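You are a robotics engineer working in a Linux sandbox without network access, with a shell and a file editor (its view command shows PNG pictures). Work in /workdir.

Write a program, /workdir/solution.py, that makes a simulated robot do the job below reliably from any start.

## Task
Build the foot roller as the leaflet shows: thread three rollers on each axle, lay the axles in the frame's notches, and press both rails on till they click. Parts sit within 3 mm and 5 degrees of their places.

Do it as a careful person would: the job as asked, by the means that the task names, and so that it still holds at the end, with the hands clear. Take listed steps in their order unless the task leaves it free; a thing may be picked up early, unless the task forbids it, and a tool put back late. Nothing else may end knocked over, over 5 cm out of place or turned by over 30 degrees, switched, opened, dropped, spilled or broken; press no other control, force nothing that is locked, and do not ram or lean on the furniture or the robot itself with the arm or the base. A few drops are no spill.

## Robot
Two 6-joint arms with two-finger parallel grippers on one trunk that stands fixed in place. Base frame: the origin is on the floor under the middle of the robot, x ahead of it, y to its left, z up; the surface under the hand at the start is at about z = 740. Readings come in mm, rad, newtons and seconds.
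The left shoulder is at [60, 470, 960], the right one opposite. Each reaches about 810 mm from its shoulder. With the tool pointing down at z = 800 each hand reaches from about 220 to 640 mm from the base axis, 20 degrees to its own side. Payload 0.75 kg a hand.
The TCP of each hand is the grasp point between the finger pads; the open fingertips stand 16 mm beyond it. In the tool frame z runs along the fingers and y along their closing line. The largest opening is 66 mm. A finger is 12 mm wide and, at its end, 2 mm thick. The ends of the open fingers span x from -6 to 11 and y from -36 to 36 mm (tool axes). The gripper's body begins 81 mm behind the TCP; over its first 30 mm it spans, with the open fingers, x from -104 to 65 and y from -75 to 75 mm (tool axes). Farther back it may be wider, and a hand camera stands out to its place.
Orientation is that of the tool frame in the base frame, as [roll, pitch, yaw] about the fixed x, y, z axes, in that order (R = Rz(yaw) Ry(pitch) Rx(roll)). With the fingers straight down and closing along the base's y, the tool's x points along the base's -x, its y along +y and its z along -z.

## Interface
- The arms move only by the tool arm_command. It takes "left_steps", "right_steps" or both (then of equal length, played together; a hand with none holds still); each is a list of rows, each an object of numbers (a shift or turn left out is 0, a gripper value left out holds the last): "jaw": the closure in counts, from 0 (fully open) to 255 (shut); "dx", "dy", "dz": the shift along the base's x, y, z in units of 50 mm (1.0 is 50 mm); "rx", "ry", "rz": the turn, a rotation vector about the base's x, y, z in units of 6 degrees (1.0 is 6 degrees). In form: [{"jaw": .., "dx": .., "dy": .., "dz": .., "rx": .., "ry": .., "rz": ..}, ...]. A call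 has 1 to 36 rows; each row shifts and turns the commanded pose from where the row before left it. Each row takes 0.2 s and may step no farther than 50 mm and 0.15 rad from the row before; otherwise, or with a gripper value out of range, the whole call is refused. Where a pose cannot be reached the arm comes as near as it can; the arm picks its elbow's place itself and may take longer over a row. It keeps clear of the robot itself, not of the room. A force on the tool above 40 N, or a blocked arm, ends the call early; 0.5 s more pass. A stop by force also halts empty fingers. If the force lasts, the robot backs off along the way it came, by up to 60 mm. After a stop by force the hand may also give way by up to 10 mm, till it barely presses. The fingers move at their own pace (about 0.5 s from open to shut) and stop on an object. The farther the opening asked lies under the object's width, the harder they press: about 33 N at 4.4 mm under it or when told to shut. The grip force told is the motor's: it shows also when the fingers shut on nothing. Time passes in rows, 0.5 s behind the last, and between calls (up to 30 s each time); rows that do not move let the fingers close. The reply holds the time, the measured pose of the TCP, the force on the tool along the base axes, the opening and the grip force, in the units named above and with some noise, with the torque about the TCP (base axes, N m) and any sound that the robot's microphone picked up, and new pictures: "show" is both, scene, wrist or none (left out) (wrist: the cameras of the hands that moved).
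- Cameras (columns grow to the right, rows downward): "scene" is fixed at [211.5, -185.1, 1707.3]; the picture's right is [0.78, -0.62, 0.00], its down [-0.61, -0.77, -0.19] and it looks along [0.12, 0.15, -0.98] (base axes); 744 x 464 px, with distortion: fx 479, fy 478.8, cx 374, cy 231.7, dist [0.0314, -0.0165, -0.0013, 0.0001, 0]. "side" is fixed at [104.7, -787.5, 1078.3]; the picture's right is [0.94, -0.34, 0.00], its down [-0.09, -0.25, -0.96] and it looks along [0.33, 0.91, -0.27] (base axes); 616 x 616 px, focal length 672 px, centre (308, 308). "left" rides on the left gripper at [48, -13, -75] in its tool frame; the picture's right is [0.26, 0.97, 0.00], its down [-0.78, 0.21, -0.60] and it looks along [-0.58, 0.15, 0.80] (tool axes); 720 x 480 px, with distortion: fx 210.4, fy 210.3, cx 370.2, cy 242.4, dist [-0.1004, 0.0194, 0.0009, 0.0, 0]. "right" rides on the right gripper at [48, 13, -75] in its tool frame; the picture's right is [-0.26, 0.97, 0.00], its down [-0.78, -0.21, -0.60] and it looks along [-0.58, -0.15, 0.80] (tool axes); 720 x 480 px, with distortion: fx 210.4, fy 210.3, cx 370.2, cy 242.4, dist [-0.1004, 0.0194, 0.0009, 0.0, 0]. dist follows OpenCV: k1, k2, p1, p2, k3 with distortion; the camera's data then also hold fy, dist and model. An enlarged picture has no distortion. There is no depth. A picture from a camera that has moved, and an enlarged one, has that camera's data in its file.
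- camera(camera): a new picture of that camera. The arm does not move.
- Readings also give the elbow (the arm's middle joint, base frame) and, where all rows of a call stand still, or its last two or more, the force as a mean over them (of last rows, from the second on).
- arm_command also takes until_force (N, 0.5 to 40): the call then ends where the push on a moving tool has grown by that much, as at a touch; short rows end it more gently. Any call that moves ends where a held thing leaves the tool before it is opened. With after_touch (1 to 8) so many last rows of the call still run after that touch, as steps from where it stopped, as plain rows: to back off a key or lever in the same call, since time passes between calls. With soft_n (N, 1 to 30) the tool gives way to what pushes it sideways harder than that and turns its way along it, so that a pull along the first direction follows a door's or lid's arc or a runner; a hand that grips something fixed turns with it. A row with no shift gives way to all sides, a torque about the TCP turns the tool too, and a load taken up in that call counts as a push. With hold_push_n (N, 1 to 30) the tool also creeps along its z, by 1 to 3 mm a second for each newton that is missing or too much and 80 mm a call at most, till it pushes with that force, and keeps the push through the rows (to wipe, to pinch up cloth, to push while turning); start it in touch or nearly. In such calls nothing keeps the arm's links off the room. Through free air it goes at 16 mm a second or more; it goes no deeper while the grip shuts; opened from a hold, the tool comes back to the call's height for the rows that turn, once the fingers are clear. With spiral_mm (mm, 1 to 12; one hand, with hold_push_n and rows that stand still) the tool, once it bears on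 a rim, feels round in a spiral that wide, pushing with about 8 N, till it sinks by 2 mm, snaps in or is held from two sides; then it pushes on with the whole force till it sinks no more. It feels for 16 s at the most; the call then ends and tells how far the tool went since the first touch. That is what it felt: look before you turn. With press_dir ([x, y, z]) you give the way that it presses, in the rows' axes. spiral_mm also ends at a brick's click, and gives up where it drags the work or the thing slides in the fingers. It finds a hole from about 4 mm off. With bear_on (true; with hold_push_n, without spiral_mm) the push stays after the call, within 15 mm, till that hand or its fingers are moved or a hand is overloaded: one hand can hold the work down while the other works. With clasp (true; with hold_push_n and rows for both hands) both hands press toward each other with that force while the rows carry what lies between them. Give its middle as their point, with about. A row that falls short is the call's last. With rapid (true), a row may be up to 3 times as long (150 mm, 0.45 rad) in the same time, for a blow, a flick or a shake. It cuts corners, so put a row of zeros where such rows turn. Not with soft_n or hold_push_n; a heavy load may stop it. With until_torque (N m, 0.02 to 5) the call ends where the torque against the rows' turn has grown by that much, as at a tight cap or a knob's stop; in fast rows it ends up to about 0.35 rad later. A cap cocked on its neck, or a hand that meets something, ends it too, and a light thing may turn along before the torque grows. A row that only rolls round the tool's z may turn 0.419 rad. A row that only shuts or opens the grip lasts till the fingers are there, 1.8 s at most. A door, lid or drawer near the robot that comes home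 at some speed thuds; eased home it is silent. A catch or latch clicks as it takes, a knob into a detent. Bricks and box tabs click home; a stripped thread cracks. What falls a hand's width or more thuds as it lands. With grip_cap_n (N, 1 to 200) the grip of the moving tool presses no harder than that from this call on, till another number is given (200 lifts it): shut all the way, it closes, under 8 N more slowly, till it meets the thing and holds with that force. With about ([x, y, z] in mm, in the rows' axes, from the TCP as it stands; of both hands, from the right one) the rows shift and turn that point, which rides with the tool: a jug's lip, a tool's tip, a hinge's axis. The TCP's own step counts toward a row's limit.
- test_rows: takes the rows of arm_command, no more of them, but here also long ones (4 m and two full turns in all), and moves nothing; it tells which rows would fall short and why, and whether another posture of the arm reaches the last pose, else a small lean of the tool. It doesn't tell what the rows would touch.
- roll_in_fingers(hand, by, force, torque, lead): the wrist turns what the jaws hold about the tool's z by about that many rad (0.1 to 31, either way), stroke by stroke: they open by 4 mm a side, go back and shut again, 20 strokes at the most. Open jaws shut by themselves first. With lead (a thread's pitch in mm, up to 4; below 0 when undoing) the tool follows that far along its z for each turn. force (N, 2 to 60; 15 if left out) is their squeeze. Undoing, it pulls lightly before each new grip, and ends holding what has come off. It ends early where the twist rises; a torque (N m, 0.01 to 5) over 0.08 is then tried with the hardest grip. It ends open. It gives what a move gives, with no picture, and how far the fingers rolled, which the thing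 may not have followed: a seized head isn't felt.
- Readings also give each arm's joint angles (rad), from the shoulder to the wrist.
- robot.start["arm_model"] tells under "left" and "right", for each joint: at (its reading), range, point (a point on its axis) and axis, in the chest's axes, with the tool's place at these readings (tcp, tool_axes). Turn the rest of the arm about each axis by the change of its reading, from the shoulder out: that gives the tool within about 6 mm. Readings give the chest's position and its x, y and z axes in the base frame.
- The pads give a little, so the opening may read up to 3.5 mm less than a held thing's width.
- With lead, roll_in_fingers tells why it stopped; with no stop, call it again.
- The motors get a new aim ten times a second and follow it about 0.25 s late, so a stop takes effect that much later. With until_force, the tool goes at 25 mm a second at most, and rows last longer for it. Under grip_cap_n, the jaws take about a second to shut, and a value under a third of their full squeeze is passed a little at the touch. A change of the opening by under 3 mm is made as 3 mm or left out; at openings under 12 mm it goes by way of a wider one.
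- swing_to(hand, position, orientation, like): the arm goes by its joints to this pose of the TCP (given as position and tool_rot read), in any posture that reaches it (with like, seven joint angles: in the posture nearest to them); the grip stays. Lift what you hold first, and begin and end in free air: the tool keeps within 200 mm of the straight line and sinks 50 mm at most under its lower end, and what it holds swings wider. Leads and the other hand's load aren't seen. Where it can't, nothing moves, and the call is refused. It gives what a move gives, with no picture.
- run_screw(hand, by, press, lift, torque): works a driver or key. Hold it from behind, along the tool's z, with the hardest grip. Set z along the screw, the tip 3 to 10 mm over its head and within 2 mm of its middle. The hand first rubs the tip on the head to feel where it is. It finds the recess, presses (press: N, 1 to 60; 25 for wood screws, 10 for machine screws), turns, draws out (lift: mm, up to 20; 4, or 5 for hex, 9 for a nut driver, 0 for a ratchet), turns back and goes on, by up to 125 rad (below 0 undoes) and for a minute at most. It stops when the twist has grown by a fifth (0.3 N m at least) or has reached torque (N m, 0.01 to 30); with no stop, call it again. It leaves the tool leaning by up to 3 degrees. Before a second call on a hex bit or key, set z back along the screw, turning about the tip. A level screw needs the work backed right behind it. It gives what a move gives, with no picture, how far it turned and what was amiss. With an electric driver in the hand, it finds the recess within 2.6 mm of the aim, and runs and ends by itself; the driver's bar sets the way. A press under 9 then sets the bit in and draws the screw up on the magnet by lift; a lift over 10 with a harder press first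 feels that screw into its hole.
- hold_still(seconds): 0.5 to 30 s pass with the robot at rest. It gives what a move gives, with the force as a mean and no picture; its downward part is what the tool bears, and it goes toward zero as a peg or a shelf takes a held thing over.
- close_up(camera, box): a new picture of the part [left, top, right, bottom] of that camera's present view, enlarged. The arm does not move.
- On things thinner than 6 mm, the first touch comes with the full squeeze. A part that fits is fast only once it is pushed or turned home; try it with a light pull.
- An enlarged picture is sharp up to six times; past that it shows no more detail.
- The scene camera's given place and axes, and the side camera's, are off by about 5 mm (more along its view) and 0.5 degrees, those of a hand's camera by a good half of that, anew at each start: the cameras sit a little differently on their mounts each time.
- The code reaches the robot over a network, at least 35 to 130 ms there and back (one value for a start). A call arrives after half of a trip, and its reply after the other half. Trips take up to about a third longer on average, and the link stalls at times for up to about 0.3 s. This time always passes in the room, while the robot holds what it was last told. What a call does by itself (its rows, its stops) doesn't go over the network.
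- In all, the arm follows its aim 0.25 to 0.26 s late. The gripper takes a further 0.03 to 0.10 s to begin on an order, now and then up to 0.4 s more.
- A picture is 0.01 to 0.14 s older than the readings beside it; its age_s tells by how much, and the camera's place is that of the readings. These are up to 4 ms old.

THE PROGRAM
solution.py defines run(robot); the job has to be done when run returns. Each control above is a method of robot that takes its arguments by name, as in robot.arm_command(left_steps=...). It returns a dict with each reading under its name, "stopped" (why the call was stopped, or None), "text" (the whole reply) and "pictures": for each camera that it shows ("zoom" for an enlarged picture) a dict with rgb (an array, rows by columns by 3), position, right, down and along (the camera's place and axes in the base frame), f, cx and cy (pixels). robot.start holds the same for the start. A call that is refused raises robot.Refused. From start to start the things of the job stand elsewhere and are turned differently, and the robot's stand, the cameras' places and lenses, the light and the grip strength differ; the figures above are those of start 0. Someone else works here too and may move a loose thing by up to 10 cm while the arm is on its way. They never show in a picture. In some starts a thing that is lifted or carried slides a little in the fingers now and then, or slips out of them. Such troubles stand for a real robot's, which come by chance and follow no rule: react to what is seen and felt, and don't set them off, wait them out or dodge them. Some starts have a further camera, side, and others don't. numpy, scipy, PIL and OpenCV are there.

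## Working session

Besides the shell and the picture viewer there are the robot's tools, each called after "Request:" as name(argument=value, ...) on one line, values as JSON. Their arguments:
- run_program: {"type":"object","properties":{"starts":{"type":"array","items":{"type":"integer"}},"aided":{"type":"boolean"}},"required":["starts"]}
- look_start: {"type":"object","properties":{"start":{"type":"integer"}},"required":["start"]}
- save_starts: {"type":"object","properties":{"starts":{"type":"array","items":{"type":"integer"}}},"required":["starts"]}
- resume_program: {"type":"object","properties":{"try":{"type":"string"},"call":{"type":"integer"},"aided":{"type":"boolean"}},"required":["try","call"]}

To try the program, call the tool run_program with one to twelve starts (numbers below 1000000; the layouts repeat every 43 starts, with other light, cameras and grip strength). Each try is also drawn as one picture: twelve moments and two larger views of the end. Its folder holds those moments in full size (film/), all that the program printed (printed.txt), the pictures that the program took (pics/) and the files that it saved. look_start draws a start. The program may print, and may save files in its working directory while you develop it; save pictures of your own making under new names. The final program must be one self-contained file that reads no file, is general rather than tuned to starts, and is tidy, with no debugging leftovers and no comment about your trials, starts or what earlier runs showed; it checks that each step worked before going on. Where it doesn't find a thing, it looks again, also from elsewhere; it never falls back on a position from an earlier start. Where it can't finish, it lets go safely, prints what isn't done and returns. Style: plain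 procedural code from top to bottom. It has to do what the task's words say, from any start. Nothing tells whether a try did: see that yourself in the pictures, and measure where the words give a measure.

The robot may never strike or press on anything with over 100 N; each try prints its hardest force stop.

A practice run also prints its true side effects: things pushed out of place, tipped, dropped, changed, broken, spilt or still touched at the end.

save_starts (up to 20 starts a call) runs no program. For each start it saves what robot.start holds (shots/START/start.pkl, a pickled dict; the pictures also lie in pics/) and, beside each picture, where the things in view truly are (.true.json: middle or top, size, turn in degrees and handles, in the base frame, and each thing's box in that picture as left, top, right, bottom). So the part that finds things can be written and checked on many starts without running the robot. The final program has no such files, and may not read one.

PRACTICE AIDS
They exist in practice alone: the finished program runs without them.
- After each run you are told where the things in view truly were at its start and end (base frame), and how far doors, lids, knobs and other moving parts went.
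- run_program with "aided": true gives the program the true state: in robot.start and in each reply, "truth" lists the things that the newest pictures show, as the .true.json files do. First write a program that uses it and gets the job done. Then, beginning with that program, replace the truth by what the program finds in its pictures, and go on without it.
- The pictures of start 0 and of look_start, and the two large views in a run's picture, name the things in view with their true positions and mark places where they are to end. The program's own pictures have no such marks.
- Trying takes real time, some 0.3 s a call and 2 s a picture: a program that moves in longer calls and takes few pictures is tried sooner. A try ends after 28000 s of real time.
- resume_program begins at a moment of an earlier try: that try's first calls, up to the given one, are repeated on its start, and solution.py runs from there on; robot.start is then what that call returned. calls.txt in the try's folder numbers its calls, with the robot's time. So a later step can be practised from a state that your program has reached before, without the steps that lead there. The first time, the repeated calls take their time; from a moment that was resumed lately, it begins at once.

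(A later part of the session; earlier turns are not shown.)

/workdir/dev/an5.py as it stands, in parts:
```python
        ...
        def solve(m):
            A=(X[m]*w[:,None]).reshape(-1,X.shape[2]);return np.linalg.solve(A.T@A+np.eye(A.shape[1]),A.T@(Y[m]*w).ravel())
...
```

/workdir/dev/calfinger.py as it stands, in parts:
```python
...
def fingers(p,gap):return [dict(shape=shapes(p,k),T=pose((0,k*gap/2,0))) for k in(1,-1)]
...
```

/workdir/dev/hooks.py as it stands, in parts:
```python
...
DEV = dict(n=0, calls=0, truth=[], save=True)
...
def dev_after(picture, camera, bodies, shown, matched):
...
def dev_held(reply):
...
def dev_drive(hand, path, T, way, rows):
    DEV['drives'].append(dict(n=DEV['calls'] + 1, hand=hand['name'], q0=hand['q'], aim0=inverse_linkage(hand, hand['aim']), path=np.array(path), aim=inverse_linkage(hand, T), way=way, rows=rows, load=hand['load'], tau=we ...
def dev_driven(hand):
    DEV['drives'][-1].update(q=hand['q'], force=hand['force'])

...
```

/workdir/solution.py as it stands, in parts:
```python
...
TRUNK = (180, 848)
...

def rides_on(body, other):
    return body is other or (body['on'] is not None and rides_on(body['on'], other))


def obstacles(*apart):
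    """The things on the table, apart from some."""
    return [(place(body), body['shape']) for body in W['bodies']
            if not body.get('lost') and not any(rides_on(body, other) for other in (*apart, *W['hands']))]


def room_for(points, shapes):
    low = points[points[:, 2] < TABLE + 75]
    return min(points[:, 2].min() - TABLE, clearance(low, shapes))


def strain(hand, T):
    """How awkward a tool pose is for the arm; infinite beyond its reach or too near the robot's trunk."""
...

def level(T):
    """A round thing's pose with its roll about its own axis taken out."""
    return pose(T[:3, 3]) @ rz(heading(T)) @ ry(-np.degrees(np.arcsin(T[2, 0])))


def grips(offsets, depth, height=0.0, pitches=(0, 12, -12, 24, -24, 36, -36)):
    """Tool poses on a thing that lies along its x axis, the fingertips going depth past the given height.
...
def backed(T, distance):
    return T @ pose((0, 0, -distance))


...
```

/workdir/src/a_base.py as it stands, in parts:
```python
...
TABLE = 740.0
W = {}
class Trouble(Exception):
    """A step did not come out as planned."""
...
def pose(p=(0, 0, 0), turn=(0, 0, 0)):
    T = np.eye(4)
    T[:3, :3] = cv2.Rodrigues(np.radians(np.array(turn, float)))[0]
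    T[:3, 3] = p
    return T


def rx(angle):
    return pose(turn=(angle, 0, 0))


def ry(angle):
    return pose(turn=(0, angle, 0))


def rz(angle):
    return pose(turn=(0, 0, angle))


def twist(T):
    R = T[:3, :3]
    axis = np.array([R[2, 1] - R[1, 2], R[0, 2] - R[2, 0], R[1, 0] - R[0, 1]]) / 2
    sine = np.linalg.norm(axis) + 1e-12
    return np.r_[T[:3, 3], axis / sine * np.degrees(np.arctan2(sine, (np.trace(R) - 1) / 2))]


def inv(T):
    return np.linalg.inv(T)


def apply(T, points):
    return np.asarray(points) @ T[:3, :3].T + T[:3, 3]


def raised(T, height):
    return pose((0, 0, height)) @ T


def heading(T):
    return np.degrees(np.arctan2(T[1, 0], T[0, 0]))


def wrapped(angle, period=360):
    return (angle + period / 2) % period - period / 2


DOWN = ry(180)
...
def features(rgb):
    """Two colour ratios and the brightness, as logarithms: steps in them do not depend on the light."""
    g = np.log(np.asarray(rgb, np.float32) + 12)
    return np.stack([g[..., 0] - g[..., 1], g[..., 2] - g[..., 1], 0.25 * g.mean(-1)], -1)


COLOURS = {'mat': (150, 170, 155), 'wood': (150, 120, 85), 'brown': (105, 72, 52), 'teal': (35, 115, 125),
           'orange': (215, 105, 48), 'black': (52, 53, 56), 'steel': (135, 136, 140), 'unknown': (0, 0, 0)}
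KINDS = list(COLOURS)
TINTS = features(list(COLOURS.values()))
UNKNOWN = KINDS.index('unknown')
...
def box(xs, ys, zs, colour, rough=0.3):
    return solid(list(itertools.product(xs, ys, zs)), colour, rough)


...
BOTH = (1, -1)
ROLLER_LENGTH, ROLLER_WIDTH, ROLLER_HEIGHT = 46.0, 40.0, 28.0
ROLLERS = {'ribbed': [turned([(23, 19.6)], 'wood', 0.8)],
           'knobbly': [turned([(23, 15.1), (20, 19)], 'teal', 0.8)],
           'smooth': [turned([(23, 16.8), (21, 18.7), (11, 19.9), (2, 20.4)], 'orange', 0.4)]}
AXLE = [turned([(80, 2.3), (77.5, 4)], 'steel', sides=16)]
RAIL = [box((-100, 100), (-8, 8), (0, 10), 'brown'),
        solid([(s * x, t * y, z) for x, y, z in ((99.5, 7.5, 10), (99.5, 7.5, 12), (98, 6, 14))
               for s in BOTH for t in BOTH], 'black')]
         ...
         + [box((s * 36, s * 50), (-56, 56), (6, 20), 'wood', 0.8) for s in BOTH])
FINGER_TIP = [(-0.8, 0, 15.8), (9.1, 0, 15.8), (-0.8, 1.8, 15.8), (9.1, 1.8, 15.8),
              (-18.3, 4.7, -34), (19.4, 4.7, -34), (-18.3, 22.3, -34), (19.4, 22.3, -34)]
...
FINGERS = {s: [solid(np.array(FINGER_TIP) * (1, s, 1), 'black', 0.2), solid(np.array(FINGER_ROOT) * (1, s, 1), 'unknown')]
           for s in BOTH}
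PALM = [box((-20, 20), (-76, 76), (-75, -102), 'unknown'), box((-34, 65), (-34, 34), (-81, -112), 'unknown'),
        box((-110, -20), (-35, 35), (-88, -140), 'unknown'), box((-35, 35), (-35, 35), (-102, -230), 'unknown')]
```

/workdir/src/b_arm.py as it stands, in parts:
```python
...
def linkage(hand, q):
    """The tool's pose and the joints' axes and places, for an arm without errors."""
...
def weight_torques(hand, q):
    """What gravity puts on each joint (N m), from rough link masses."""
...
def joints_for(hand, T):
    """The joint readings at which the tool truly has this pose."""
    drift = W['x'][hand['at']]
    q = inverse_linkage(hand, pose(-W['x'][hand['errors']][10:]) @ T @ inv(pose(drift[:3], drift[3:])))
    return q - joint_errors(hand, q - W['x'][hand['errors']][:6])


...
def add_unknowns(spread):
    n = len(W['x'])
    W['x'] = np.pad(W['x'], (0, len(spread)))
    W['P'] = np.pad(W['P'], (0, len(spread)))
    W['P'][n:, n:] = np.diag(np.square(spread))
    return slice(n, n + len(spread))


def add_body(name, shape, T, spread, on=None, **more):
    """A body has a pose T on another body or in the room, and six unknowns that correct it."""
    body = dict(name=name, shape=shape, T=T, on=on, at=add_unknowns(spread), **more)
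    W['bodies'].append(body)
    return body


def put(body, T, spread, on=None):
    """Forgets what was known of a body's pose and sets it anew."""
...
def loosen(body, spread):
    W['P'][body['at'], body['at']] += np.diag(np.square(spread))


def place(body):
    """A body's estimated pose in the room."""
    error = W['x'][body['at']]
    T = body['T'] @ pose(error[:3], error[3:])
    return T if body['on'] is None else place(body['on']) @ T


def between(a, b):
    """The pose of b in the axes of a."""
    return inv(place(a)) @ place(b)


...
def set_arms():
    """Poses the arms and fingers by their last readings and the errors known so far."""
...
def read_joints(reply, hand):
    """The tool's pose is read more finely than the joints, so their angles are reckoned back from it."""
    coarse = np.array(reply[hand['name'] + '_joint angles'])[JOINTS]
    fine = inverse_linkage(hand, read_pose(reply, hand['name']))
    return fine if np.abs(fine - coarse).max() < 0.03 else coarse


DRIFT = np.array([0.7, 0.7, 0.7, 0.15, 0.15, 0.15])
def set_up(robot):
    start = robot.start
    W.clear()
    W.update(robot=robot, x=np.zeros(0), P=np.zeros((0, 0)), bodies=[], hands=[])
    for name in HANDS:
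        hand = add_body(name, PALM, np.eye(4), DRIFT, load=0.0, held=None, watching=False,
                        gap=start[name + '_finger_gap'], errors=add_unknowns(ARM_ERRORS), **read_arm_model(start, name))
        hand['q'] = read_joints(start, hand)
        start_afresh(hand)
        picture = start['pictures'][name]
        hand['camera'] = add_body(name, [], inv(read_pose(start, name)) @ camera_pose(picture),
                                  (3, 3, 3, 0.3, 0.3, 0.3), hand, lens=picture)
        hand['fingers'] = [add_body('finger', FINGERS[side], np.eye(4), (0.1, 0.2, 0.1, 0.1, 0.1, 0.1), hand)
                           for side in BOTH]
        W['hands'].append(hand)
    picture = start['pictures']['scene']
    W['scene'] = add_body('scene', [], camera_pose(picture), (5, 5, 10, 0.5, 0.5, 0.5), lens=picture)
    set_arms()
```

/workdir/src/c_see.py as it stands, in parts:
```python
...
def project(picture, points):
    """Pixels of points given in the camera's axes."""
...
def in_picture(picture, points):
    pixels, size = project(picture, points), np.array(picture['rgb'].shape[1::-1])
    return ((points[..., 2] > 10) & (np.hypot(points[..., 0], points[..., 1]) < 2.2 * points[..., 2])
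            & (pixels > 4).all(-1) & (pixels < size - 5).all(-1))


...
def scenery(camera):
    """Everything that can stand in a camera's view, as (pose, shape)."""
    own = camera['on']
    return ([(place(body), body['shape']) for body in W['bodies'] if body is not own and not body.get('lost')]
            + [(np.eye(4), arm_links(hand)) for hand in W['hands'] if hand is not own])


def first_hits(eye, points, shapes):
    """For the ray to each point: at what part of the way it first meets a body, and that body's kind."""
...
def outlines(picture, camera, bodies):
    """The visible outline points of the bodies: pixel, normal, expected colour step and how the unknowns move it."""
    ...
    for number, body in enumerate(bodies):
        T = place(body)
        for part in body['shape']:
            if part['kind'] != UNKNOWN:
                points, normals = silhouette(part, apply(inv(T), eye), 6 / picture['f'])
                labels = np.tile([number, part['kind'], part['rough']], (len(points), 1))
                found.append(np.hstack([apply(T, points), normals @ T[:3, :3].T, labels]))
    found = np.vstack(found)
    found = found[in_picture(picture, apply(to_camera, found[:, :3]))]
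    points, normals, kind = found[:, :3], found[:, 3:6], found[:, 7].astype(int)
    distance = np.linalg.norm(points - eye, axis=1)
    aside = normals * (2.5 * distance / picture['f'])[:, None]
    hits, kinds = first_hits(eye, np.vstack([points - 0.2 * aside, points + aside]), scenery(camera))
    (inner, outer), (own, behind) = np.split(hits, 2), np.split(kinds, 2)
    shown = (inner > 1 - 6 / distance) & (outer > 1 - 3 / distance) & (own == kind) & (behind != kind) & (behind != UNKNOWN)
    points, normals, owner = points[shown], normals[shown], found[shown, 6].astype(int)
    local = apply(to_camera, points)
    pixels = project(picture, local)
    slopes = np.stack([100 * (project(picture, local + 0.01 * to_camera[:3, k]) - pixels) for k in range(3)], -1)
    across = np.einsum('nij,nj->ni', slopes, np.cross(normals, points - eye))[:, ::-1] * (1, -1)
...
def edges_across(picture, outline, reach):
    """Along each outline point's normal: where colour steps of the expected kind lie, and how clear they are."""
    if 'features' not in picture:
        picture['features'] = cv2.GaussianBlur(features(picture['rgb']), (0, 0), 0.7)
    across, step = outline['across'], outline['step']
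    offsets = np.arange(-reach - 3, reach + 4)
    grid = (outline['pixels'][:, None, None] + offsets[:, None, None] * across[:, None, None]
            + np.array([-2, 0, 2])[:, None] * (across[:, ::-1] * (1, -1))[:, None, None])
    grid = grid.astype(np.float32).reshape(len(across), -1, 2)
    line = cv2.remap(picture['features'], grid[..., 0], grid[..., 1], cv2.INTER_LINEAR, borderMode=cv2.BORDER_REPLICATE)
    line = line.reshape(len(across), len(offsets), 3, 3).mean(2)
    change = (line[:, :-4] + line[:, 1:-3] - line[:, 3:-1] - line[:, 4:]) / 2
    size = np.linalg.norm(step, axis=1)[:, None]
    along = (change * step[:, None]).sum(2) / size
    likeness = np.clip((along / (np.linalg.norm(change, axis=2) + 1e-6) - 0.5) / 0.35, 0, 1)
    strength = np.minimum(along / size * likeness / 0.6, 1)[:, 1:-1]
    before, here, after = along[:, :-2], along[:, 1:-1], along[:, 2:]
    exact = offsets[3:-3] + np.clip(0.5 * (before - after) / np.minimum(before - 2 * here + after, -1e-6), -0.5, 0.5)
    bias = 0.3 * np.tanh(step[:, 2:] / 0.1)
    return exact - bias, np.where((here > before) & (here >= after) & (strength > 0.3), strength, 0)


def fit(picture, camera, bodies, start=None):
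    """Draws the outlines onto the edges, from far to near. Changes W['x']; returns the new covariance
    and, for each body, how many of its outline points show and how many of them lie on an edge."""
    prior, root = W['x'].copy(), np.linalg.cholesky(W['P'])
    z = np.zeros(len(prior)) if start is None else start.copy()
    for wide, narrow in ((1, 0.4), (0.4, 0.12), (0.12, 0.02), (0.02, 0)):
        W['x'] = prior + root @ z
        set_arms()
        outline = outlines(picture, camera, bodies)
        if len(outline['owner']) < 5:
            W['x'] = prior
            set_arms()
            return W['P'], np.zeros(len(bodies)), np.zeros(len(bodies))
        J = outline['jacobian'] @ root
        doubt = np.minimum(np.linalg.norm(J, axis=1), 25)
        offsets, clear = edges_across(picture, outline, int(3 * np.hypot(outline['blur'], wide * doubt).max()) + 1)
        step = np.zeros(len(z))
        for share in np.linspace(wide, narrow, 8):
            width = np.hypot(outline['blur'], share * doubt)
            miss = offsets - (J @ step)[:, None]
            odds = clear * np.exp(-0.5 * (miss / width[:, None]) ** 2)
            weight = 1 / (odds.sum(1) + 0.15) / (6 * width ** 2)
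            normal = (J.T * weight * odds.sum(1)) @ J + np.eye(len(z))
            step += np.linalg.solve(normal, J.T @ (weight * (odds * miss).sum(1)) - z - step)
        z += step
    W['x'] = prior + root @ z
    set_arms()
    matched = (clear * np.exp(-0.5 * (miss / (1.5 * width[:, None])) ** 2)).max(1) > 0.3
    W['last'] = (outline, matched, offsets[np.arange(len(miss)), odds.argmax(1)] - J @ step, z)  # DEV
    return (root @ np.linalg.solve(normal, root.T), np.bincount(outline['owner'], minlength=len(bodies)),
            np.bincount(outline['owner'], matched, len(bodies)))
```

View /tmp/m.png

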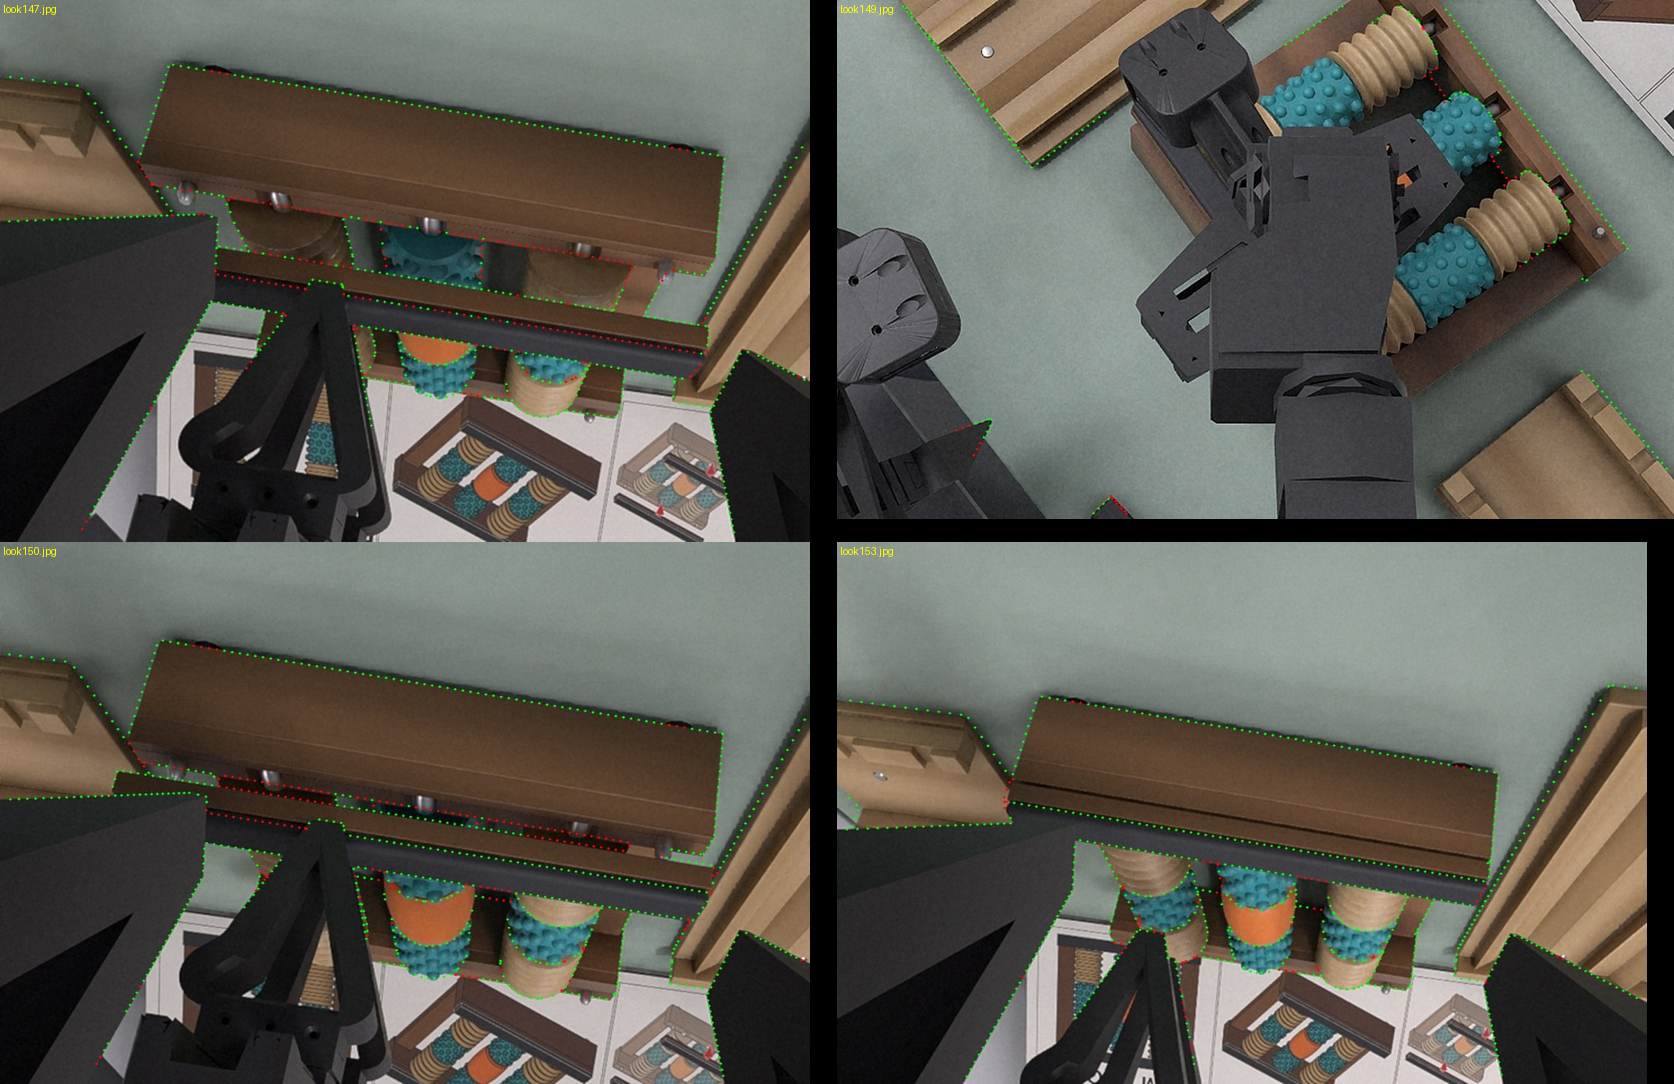

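```bash
cd /workdir && cp -r src src_v1 && python3 - <<'E'
def sub(p, *pairs):
    s=open(p).read()
    for a,b in pairs:
        assert a in s,(p,a)
        s=s.replace(a,b)
    open(p,'w').write(s)
sub('src/a_base.py',
("""COLOURS = {'mat': (150, 170, 155), 'wood': (150, 120, 85), 'brown': (105, 72, 52), 'teal': (35, 115, 125),
           'orange': (215, 105, 48), 'black': (52, 53, 56), 'steel': (135, 136, 140), 'unknown': (0, 0, 0)}""",
"""COLOURS = {'mat': (150, 170, 155), 'wood': (154, 129, 94), 'brown': (108, 81, 59), 'teal': (52, 130, 137),
           'orange': (216, 120, 63), 'black': (56, 57, 58), 'steel': (138, 141, 142), 'unknown': (0, 0, 0)}"""),
("(0, 10), 'brown')","(0, 8.5), 'brown')"),("(99.5, 7.5, 10), ","(99.5, 7.5, 8.5), "),
("FINGER_TIP = [","TRUNK = [box((-200, 176), (-700, 700), (0, 838), 'unknown')]\nFINGER_TIP = ["),
("def raised(T, height):\n    return pose((0, 0, height)) @ T\n","def raised(T, height):\n    return pose((0, 0, height)) @ T\n\n\ndef backed(T, distance):\n    return T @ pose((0, 0, -distance))\n"),
("def wrapped(",'''def level(T):
    """A long thing's pose with its roll about its own axis taken out."""
    return pose(T[:3, 3]) @ rz(heading(T)) @ ry(-np.degrees(np.arcsin(T[2, 0])))


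def wrapped('''))
sub('src/b_arm.py',
("body = dict(name=name, shape=shape, T=T, on=on, at=add_unknowns(spread), **more)","body = dict(at=add_unknowns(spread), name=name, shape=shape, T=T, on=on, lost=False, **more)"),
("def between(a, b):",'''def rides_on(body, other):
    return body is other or (body['on'] is not None and rides_on(body['on'], other))


def riders(body):
    """A body and all that rides on it."""
    return [other for other in W['bodies'] if rides_on(other, body)]


def lose(body):
    put(body, place(body), np.ones(6))
    for rider in riders(body):
        rider['lost'] = True


def between(a, b):'''),
("bodies=[], hands=[])","bodies=[], hands=[], photos={}, clicks=0)"))
sub('src/c_see.py',
("not body.get('lost')","not body['lost']"),
('''    if 'features' not in picture:
        picture['features'] = cv2.GaussianBlur(features(picture['rgb']), (0, 0), 0.7)
''',''),
('''    """Draws the outlines onto the edges, from far to near. Changes W['x']; returns the new covariance
    and, for each body, how many of its outline points show and how many of them lie on an edge."""''',
'''    """Draws the outlines onto the edges, from far to near. Gives the filter's new state and, for each
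    body, how many of its outline points show and how many of them lie on an edge."""'''),
('''        W['x'] = prior + root @ z
        set_arms()
        outline = outlines(picture, camera, bodies)
        if len(outline['owner']) < 5:
            W['x'] = prior
            set_arms()
            return W['P'], np.zeros(len(bodies)), np.zeros(len(bodies))
''','''        adopt(prior + root @ z)
        outline = outlines(picture, camera, bodies)
        adopt(prior)
        if len(outline['owner']) < 5:
            return dict(x=prior, P=W['P'], tally=np.zeros((len(bodies), 2)))
'''),
('''    W['x'] = prior + root @ z
    set_arms()
    matched =''','''    matched ='''),
('''    return (root @ np.linalg.solve(normal, root.T), np.bincount(outline['owner'], minlength=len(bodies)),
            np.bincount(outline['owner'], matched, len(bodies)))
''','''    P = root @ np.linalg.solve(normal, root.T)
    return dict(x=prior + root @ z, P=(P + P.T) / 2,
                tally=np.c_[np.bincount(outline['owner'], None, len(bodies)), np.bincount(outline['owner'], matched, len(bodies))])
'''),
("def fit(",'''def adopt(x):
    W['x'] = x
    set_arms()


def fit('''),
("""    found = found[in_picture(picture, apply(to_camera, found[:, :3]))]
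""","""    found = found[in_picture(picture, apply(to_camera, found[:, :3]))]
    if not len(found):
        return dict(owner=[])
"""))
E
cat > src/d_move.py <<'E'


# ---------------------------------------------------------------- moving

FRICTION = np.array([2.2, 6.5, 3, 2, 3, 2]) * 1e-3
FRICTION_BY_LOAD = 1e-3
SAG = np.array([0, 3, 3, 10, 10, 0]) * 1e-3


def listen(reply):
    W['clicks'] += any(word in str(reply.get('heard')) for word in ('snap', 'click'))
    return reply


def take_readings(reply):
    """Follows the arms. The farther one has moved, the less its last drift tells about its present one."""
    for hand in W['hands']:
        q = read_joints(reply, hand)
        change = np.abs(q - hand['q']).max()
        keep = np.exp(-change / 0.5) * (0.9 if change > 0.001 else 1)
        at = hand['at']
        W['x'][at] *= keep
        W['P'][at, :] *= keep
        W['P'][:, at] *= keep
        loosen(hand, DRIFT * np.sqrt(1 - keep ** 2))
        hand.update(q=q, gap=reply[hand['name'] + '_finger_gap'])
        hand['force'] = np.array(reply[hand['name'] + '_ft_force'])  # DEV
    set_arms()
    W['photos'].clear()
    dev_held(reply)  # DEV


def command(hand, rows, **options):
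    """Plays rows, and checks that the arm was not stopped and that nothing has left the fingers."""
    reply = listen(W['robot'].arm_command(**{hand['name'] + '_steps': rows}, **options))
    take_readings(reply)
    if reply['stopped']:
        start_afresh(hand)
    for holder in W['hands']:
        thing = holder['held']
        if thing and holder['gap'] < thing['width'] - 5:
            holder.update(held=None, load=0.0)
            lose(thing)
            set_gap(holder, thing['width'] + 10)
            raise Trouble(f"the {thing['name']} slipped out of the fingers")
    if reply['stopped']:
        raise Trouble(reply['stopped'])


def jaw(gap):
    return {'jaw': int(np.clip(round((66.1 - gap) * 255 / 66.1), 0, 255))}


def set_gap(hand, gap):
    """Opens the fingers that wide, or shuts them for a gap of 0."""
    command(hand, [jaw(gap), {}])


def give(hand, q, way):
    """How far the joints rest from their command after moving that way: by friction, and sagging under the weight."""
    torques = weight_torques(hand, q)
    return way * (FRICTION + FRICTION_BY_LOAD * np.abs(torques)) - SAG * torques


def start_afresh(hand):
    """At the start and after a stop, the commanded pose is the measured one."""
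    hand.update(aim=linkage(hand, hand['q'])[0], rest=hand['q'], way=np.zeros(6), lead=-give(hand, hand['q'], 0))


def drive(hand, path, gap=None, **options):
    """Leads the joints through these readings, making up for their give, and learns from where they come to rest."""
    rows, before, way, T = [], hand['rest'], hand['way'], hand['aim']
    for q in path:
        moving = np.abs(q - before) > 0.0006
        way, before = np.where(moving, np.sign(q - before), way), np.where(moving, q, before)
        ahead = linkage(hand, before + hand['lead'] + give(hand, q, way))[0]
        step = np.r_[(ahead - T)[:3, 3] / 50, twist(ahead @ inv(T))[3:] / 6]
        parts = int(max(np.linalg.norm(step[:3]), np.linalg.norm(step[3:]) / 1.4)) + 1
        rows += [dict(zip(('dx', 'dy', 'dz', 'rx', 'ry', 'rz'), (step / parts).tolist()))] * parts
        T = ahead
    rows.append({})
    if gap is not None:
        rows[0] = dict(rows[0], **jaw(gap))
    dev_drive(hand, path, T, way, len(rows))  # DEV
    hand['aim'] = T
    for first in range(0, len(rows), 36):
        command(hand, rows[first:first + 36], **options)
    hand.update(way=way, rest=hand['q'], lead=hand['lead'] + 0.7 * np.clip(before - hand['q'], -0.04, 0.04))
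    dev_driven(hand)  # DEV


def bearing(hand, point):
    return np.degrees(np.arctan2(*(point - hand['shoulder'])[1::-1]))


def attitude(hand, T):
    """A tool pose as the wrist's place on the plan, the tool's height, its turn, its sideways lean and its forward lean."""
    M, wrist = (T @ DOWN)[:3, :3], backed(T, hand['wrist'])[:3, 3]
    turn, lean, pitch = np.degrees([np.arctan2(-M[0, 1], M[1, 1]), np.arcsin(M[2, 1]), np.arctan2(-M[2, 0], M[2, 2])])
    ahead = bearing(hand, wrist)
    return np.r_[wrist[:2], T[2, 3], ahead + wrapped(turn - ahead), lean, pitch]


def tool_pose(hand, a):
    R = rz(a[3]) @ rx(a[4]) @ ry(a[5]) @ DOWN
    return pose(a[:3] + hand['wrist'] * R[:3, 2] * (1, 1, 0)) @ R


def move(hand, goal, speed=150, **options):
    """Takes the tool to a pose, starting and ending gently. The wrist goes straight, and a held thing stays level."""
    a, b = attitude(hand, place(hand)), attitude(hand, goal)
    length = max(np.linalg.norm((b - a)[:3]), 4 * np.linalg.norm((b - a)[3:]))
    count = int(length / (0.2 * speed) + np.sqrt(length) / 4) + 1
    shares = np.arange(1, count + 1) / count
    shares = 0.3 * shares + 0.35 * (1 - np.cos(np.pi * shares))
    drive(hand, [joints_for(hand, tool_pose(hand, a + share * (b - a))) for share in shares], **options)
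    if np.linalg.norm((place(hand) - goal)[:3, 3]) > 30:
        start_afresh(hand)
        raise Trouble(f"the {hand['name']} hand did not get where it was sent")


def settle(hand, goal, within=1.0, tries=5):
    """Corrects the tool's pose till it is near enough; its height matters less than its place on the plan."""
    for _ in range(tries):
        error = np.r_[(goal - place(hand))[:3, 3], twist(inv(place(hand)) @ goal)[3:]]
        if np.linalg.norm(error * (1, 1, 0.5, 1.2, 1.2, 1.2)) <= within:
            break
        drive(hand, [joints_for(hand, goal)])


TRAVEL_HEIGHT = TABLE + 118


def travel(hand, goal, speed=200, **options):
    """Goes to a pose above everything on the table, rising first if need be."""
    here = place(hand)
    if np.linalg.norm(attitude(hand, goal) - attitude(hand, here)) > 30:
        if here[2, 3] < TRAVEL_HEIGHT - 20:
            move(hand, raised(here, TRAVEL_HEIGHT - here[2, 3]), speed)
        if goal[2, 3] < TRAVEL_HEIGHT - 20:
            move(hand, raised(goal, TRAVEL_HEIGHT - goal[2, 3]), speed, **options)
    move(hand, goal, speed, **options)


def other(hand):
    return W['hands'][hand is W['hands'][0]]


def park(hand):
    """Takes a hand out of the other's way and out of the scene camera's view."""
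    pitch = attitude(hand, place(hand))[5] if hand['held'] else 0
    rest = tool_pose(hand, np.r_[hand['shoulder'] + (215, 60 * hand['sense'], -10), 0, 0, pitch])
    hand['watching'] = False
    if np.linalg.norm((place(hand) - rest)[:3, 3]) > 30:
        travel(hand, rest)
E
cat > src/e_look.py <<'E'


# ---------------------------------------------------------------- looking

def photo(camera, focus=None, radius=0):
    """A picture since the arms last moved, enlarged round a point of the room if one is given and in view."""
    name, lens, corners = camera['name'], camera['lens'], ()
    local = None if focus is None else apply(inv(place(camera)), focus)
    if local is not None and in_picture(lens, local):
        size = np.array(lens['rgb'].shape[1::-1])
        half = size * max(radius * lens['f'] / np.linalg.norm(local) / size[1], 1 / 12)
        if half[1] < 0.45 * size[1]:
            centre = np.clip(project(lens, local), half, size - half)
            corners = tuple(np.r_[centre - half, centre + half].round().astype(int).tolist())
    if (name, corners) not in W['photos']:
        reply = W['robot'].close_up(camera=name, box=list(corners)) if corners else W['robot'].camera(camera=name)
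        picture = listen(reply)['pictures']['zoom' if corners else name]
        W['photos'][name, corners] = dict(picture, features=cv2.GaussianBlur(features(picture['rgb']), (0, 0), 0.7))
    return W['photos'][name, corners]


def likeness(tally):
    """The share of outline points that lie on an edge; with few points it tends to a half."""
    shown, matched = np.reshape(tally, (-1, 2)).sum(0)
    return (matched + 3) / (shown + 6)


def look(camera, focus=None, radius=0, retries=0):
    """Updates the filter from a new picture, leaving out the bodies whose outline is not where it should be.
    A poor fit may be tried again from other starting values."""
    picture = photo(camera, focus, radius)
    bodies = [body for body in W['bodies'] if not body['lost'] and any(part['kind'] != UNKNOWN for part in body['shape'])]
    result = fit(picture, camera, bodies)
    for start in np.random.default_rng(0).normal(size=(retries, len(W['x']))):
        if likeness(result['tally']) < 0.7:
            result = max(result, fit(picture, camera, bodies, start), key=lambda option: likeness(option['tally']))
    dev_after(picture, camera, bodies, *result['tally'].T)  # DEV
    for body, tally in zip(bodies, result['tally']):
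        body['tally'] = tally
    sound = [body for body in bodies if likeness(body['tally']) > 0.3]
    if len(sound) < len(bodies):
        result = fit(picture, camera, sound)
    W['P'] = result['P']
    adopt(result['x'])


def astray(thing):
    """Whether the last picture showed something else where the thing should be."""
    return likeness([body['tally'] for body in riders(thing)]) < 0.36


def confirm(thing):
    if astray(thing):
        lose(thing)
        raise Trouble(f"the {thing['name']} is no longer where it was")
E
cat > src/f_plan.py <<'E'


# ---------------------------------------------------------------- planning

def surface_points(shape, spacing=6):
    """Points along the edges of a shape."""
    return np.vstack([np.linspace(a, b, int(np.linalg.norm(b - a) / spacing) + 2) for part in shape for a, b in part['ends']])


PALM_POINTS = surface_points(PALM, 12)
FINGER_POINTS = {side: surface_points(FINGERS[side], 5) for side in BOTH}


def gripper_points(gap):
    return np.vstack([PALM_POINTS] + [FINGER_POINTS[side] + (0, side * gap / 2, 0) for side in BOTH])


def gripper_shapes(T, gap):
    return [(T, PALM)] + [(T @ pose((0, side * gap / 2, 0)), FINGERS[side]) for side in BOTH]


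def clearance(points, shapes, enough=10):
    """About how far the points keep from the shapes, up to enough."""
    least = enough
    for T, shape in shapes:
        local = apply(inv(T), points)
        for part in shape:
            near = local[np.linalg.norm(local - part['middle'], axis=1) < part['radius'] + enough]
            if len(near):
                least = min(least, (near @ part['planes'][:, :3].T + part['planes'][:, 3]).max(1).min())
    return least


def things(*apart):
    """The things on the table, apart from some."""
    return [body for body in W['bodies']
            if not body['lost'] and not any(rides_on(body, other) for other in (*apart, *W['hands']))]


def obstacles(*apart):
    return [(place(body), body['shape']) for body in things(*apart)] + [(np.eye(4), TRUNK)]


def room_for(points, shapes):
    return min(points[:, 2].min() - TABLE, clearance(points[points[:, 2] < TABLE + 105], shapes))


def strain(hand, T):
    """How awkward a tool pose is for the arm, which is least steady when stretched; infinite beyond its reach."""
    q = joints_for(hand, T)
    spare = np.array([hand['limits'][1, 1] - 0.025 - q[1], q[2] - hand['crank'] - 0.18, hand['limits'][2, 1] - 0.3 - q[2],
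                      q[4] - 0.25, 2.0 - q[4], 2.8 - abs(q[5]), 2.0 - abs(q[3])])
    if spare.min() < 0:
        return np.inf
    return (0.03 / (spare + 0.04)).sum() + 12 * max(0.7 - spare[1], 0) ** 2 + 0.15 * abs(q[5]) + 4 * (1 + T[2, 2])


def grips(offsets, depth, height=0.0, pitches=(0, 12, -12, 24, -24, 36, -36)):
    """Tool poses on a thing that lies along its x axis, the fingertips going depth past the given height.
    Offsets along the thing come with a cost each."""
    return [(cost, pose((offset, 0, height)) @ ry(pitch) @ rz(flip) @ DOWN @ pose((-4, 0, depth - 15.8)))
            for offset, cost in offsets for pitch in pitches for flip in (0, 180)]


def either_way(T):
    return [T, T @ rz(180)]


def cheapest(options):
    return sorted(options, key=lambda option: option['cost'])


def ways(thing, holds, spots, gap, leans=(0,), apart=(), onward=(0, 0, 0)):
    """The workable ways for either hand to hold a thing that is at one of the spots, cheapest first. It may be held
    from the side, at one of the leans. The hand must also be able to go onward by the given shift."""
    found, points, shapes = [], gripper_points(gap), obstacles(thing, *apart)
    free = [hand for hand in W['hands'] if hand['held'] in (None, thing)]
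    for hand, (extra, grip), spot in itertools.product(free, holds, spots):
        options = []
        for lean in leans:
            T = spot @ rx(lean) @ grip
            cost = strain(hand, T)
            if cost < np.inf:
                cost += extra + abs(lean) / 100 + 0.1 * strain(hand, raised(T, 80)) + 0.2 * strain(hand, pose(onward) @ T)
                room = room_for(apply(T, points), shapes)
                if cost < np.inf and room > 0.5:
                    options.append(dict(cost=cost + 3 / room, hand=hand, grip=grip, spot=spot @ rx(lean), gap=gap))
        found += cheapest(options)[:1]
    return cheapest(found)


def takes(thing, holds, gap, leans):
    """The ways to take a thing from where it lies, or else the way in which it is held already."""
    if thing['on'] in W['hands']:
        return [dict(cost=0, hand=thing['on'], grip=thing['on']['grip'])]
    return ways(thing, holds, [level(place(thing))], gap, leans)


def meeting(firsts, seconds, width, leans):
    """The best way to pass a thing from the hand that takes it to the other one, which puts it down."""
    middle = sum(hand['shoulder'] for hand in W['hands']) / 2 * (1, 1, 0) + (0, 0, TRAVEL_HEIGHT + 5)
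    spots = [pose(middle + (ahead, 0, 0)) @ rz(turn) for ahead in (270, 340) for turn in range(0, 360, 20)]
    given, taken = [np.array([[[way['cost'] + strain(way['hand'], T @ rx(sign * lean) @ way['grip']) for T in spots]
                               for lean in leans] for way in options]) for options, sign in ((firsts, 1), (seconds, -1))]
    costs, best, gap = given[:, None] + taken, dict(cost=np.inf), width + 22
    least = costs.min(3)
    for i, j, k in zip(*np.unravel_index(least.argsort(None), least.shape)):
        if least[i, j, k] + 0.5 >= best['cost']:
            break
        room = clearance(apply(rx(-leans[k]) @ seconds[j]['grip'], gripper_points(gap)),
                         gripper_shapes(rx(leans[k]) @ firsts[i]['grip'], gap), 30)
        if room > 10 and least[i, j, k] + 15 / room < best['cost']:
            T = spots[costs[i, j, k].argmin()]
            best = dict(cost=least[i, j, k] + 15 / room, take=firsts[i], put=seconds[j],
                        given=T @ rx(leans[k]), taken=T @ rx(-leans[k]))
    return best


def route(firsts, seconds, width, leans):
    """The cheapest route from one of the first ways to one of the second: by one hand, or from hand to hand."""
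    routes = [dict(cost=take['cost'] + put['cost'], take=take, put=put) for take in firsts for put in seconds
              if take['hand'] is put['hand'] and np.array_equal(take['grip'], put['grip'])]
    for giver in W['hands']:
        own = [way for way in firsts if way['hand'] is giver][:180 // len(leans)]
        others = [way for way in seconds if way['hand'] is not giver][:180 // len(leans)]
        if own and others and all(known['cost'] > own[0]['cost'] + others[0]['cost'] + 4 for known in routes):
            passed = meeting(own, others, width, leans)
            routes.append(dict(passed, cost=passed['cost'] + 1))
    return cheapest(routes + [dict(cost=np.inf)])[0]
E
cat > src/g_find.py <<'E'


# ---------------------------------------------------------------- finding things

GROOVES, GROOVE_START, GROOVE_END = (-70, 0, 70), -120, 115
IN_GROOVE = (1.5, 0.2, 0.2, 0.01, 0.2, 0.2)
WORK_AREA = (np.array([400, 0, TABLE]), 480)
PLAN_SIZE, PLAN_HEIGHT = 440, TABLE + 22
TINT_SPREADS = np.array([(0.05, 0.05, 0.13), (0.09, 0.1, 0.12), (0.1, 0.1, 0.08), (0.25, 0.12, 0.15),
                         (0.18, 0.18, 0.15), (0.07, 0.08, 0.1), (0.05, 0.06, 0.16), (0.01, 0.01, 0.01)])
LOOKOUTS = ((60, 220, 0, 0, -10), (60, 150, 50, 0, 0), (90, 150, -50, 15, -15), (80, 130, 0, -20, -10))


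def corners_of(body):
    """The parts of a body and its riders as (kind, corners in the body's axes), the highest last."""
    parts = [(part['kind'], apply(between(body, rider), part['ends'].reshape(-1, 3)))
             for rider in riders(body) for part in rider['shape']]
    return sorted(parts, key=lambda part: part[1][:, 2].max())


def draw(canvas, pixels, value):
    cv2.fillConvexPoly(canvas, cv2.convexHull((16 * pixels).astype(np.int32)), value, shift=4)


def along_ray(eye, points, height):
    """Where the lines of sight to the points pass a height."""
    return eye + (points - eye) * (height - eye[2]) / (points[..., 2:] - eye[2])


def plan_view(picture, camera, centre, reach):
    """The picture laid out on a level square, with the mat, the greenest large thing, as its colour standard.
    Gives how well each place has each colour, which places known things explain, and the brightness."""
    C, ticks = place(camera), np.linspace(-reach, reach, PLAN_SIZE)
    local = apply(inv(C), np.dstack([*np.meshgrid(centre[0] + ticks, centre[1] + ticks), np.full((PLAN_SIZE,) * 2, PLAN_HEIGHT)]))
    shown = in_picture(picture, local)
    plan = cv2.remap(picture['features'], np.where(shown[..., None], project(picture, local), 0).astype(np.float32), None, cv2.INTER_LINEAR)
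    green = cv2.blur(-plan[..., 0] - plan[..., 1], (7, 7))
    low, high = np.percentile(green[shown], (78, 90))
    plan += TINTS[0] - np.median(plan[shown & (green >= low) & (green <= high)], 0)
    odds = np.exp(-0.5 * (((plan[:, :, None] - TINTS) / TINT_SPREADS) ** 2).sum(-1))
    shares = (odds / (odds.max(-1, keepdims=True) + 0.03) * shown[..., None]).transpose(2, 0, 1).astype(np.float32)
    explained = np.zeros((len(KINDS), PLAN_SIZE, PLAN_SIZE), np.uint8)
    for body in things():
        for part in body['shape']:
            points = along_ray(C[:3, 3], apply(place(body), part['ends'].reshape(-1, 3)), PLAN_HEIGHT)
            draw(explained[part['kind']], (points[:, :2] - centre[:2] + reach) / (ticks[1] - ticks[0]), 1 + (body is not W['rack']))
    return shares, explained, plan[..., 2]


def ribs(brightness, turn, pitch):
    """How strongly each place is striped across a direction."""
    smooth = cv2.GaussianBlur(brightness, (0, 0), 0.8 / pitch)
    down, right = np.gradient(smooth, pitch)
    slope = right * np.cos(np.radians(turn)) + down * np.sin(np.radians(turn))
    rising, falling = (cv2.GaussianBlur(np.clip(sign * slope / 0.008, 0, 1), (0, 0), 3 / pitch) for sign in BOTH)
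    return np.clip(np.minimum(rising, falling) / 0.25, 0, 1).astype(np.float32)


def sightings(thing, picture, camera, centre, reach):
    """Where the plan view looks most like the thing seen from above, as (score, point, turn), the best first."""
    shares, explained, brightness = plan_view(picture, camera, centre, reach)
    parts, pitch, found = corners_of(thing), 2 * reach / (PLAN_SIZE - 1), []
    corners = np.vstack([points for _, points in parts])
    margin = 3 + 0.3 * np.ptp(corners[:, 2])
    half = int((np.linalg.norm(corners[:, :2], axis=1).max() + margin + 8) / pitch)
    for turn in range(-90, 90, 4 if half * pitch > 70 else 10):
        drawing = np.zeros((2 * half + 1,) * 2, np.uint8)
        for kind, points in parts:
            draw(drawing, apply(rz(turn), points)[:, :2] / pitch + half, kind)
        outside = cv2.distanceTransform(np.uint8(drawing == 0), cv2.DIST_L2, 3) * pitch
        ring, score = (outside > margin) & (outside < margin + 7), 0
        for kind in np.unique(drawing)[1:]:
            evidence = shares[kind] * (explained[kind] == 0)
            if KINDS[kind] == 'wood' and thing['name'] in ('ribbed', 'axle'):
                evidence = np.maximum(0.8 * evidence, shares[kind] * (explained[kind] < 2) * ribs(brightness, turn, pitch))
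            inside = drawing == kind
            kernel = (inside - ring * inside.sum() / ring.sum()) / np.count_nonzero(drawing)
            score += cv2.filter2D(evidence, -1, kernel.astype(np.float32), borderType=cv2.BORDER_CONSTANT)
        _, best, _, pixel = cv2.minMaxLoc(score)
        found.append((best, np.r_[centre[:2] - reach + pitch * np.array(pixel), PLAN_HEIGHT], turn))
    distinct = []
    for option in sorted(found, key=lambda option: -option[0]):
        if all(np.linalg.norm(option[1] - point) > 20 or abs(wrapped(option[2] - turn, 180)) > 25 for _, point, turn in distinct):
            distinct.append(option)
    return [option for option in distinct[:4] if option[0] > max(0.3, 0.75 * distinct[0][0])]


def come_to_rest(thing, eye, point, turn):
    """Puts a thing that was seen at a point on what is under it there, or into a groove of the rack."""
    corners = np.vstack([points for _, points in corners_of(thing)])
    (_, _, low), (length, _, high) = corners.min(0), corners.max(0)
    lift, middle, axis = max(-low, 0), (low + high) / 2, np.linspace((-length, 0, 0), (length, 0, 0), 17)
    if lift > 10:
        T = inv(place(W['rack'])) @ pose(along_ray(eye, point, TABLE + ROLLER_HEIGHT)) @ rz(turn)
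        for y in GROOVES:
            if np.abs(apply(T, axis)[:, 1] - y).max() < 12 and GROOVE_START < T[0, 3] < GROOVE_END:
                return put(thing, pose((T[0, 3], y, ROLLER_HEIGHT)), (2.5,) + IN_GROOVE[1:], W['rack'])
    line = apply(pose(along_ray(eye, point, TABLE + lift + middle)) @ rz(turn), axis) * (1, 1, 0) + (0, 0, TABLE)
    above = line[8] + (0, 0, 10000)
    tops = 10000 * (1 - np.minimum(first_hits(above, line, obstacles()[:-1])[0], 1)) * ('width' in thing) * (thing is not W['frame'])
    doubt, height = tops.max(), TABLE + lift + (np.median(tops) + tops.max()) / 2
    T = pose((*along_ray(eye, point, height + middle)[:2], height)) @ rz(turn)
    put(thing, T, (6, 6, 0.3 + 0.3 * doubt, 0.05, 0.1 + 0.12 * doubt, 200 / length))


def search(thing, camera, centre, reach):
    """Looks for a lost thing in one picture: first by its colours, then by its outline."""
    picture, group, options = photo(camera, centre, reach), riders(thing), []
    eye = place(camera)[:3, 3]
    for score, point, turn in sightings(thing, picture, camera, centre, reach):
        come_to_rest(thing, eye, point, turn)
        for body in group:
            body['lost'] = False
        result = fit(picture, camera, group + things(thing))
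        options.append(dict(result, score=score, match=likeness(result['tally'][:len(group)]), T=thing['T'], on=thing['on']))
        for body in group:
            body['lost'] = True
    dev_search(thing, camera, reach, options)  # DEV
    best = max(options, key=lambda option: option['score'] + option['match'], default=None)
    if best is None or best['match'] < 0.4 or best['score'] + best['match'] < 0.95:
        return False
    thing.update(T=best['T'], on=best['on'])
    W['P'] = best['P']
    adopt(best['x'])
    for body, tally in zip(group, best['tally']):
        body.update(lost=False, tally=tally)
    return True


def look_over(hand, point, lookout):
    """Brings a hand's camera over a point of the table."""
    back, height, turn, lean, pitch = lookout
    line = pose((*point[:2], TABLE + height)) @ rz(bearing(hand, point))
    options = [line @ pose((-back - more, 0, 0)) @ ry(pitch) @ rx(lean) @ rz(turn) @ DOWN for more in range(-90, 400, 15)]
    park(other(hand))
    travel(hand, options[int(np.argmin([strain(hand, T) + abs(number - 6) / 4 for number, T in enumerate(options)]))], gap=66)


def find(thing):
    """Looks for a lost thing near its last place and all over the table, from above and then from the hands."""
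    last = place(thing)[:3, 3]
    areas = [(last, 165)] * (thing['name'] in ('axle', *ROLLERS)) + [WORK_AREA]
    if any(search(thing, W['scene'], *area) for area in areas):
        return True
    for hand in sorted(W['hands'], key=lambda hand: np.linalg.norm(hand['shoulder'] - last)):
        for point in (last, hand['shoulder'] * (1, 0.4, 1) + (300, 0, 0)) * (hand['held'] is None):
            look_over(hand, point, LOOKOUTS[0])
            found = search(thing, hand['camera'], point, 260) or any(search(thing, W['scene'], *area) for area in areas)
            if found:
                park(hand)
                return True
        park(hand)
    return False
E
git init -q 2>/dev/null; mv src/g_act.py src/h_act.py; mv src/h_job.py src/i_job.py; ls src
```

```text
a_base.py
b_arm.py
c_see.py
d_move.py
e_look.py
f_plan.py
g_find.py
h_act.py
i_job.py
```

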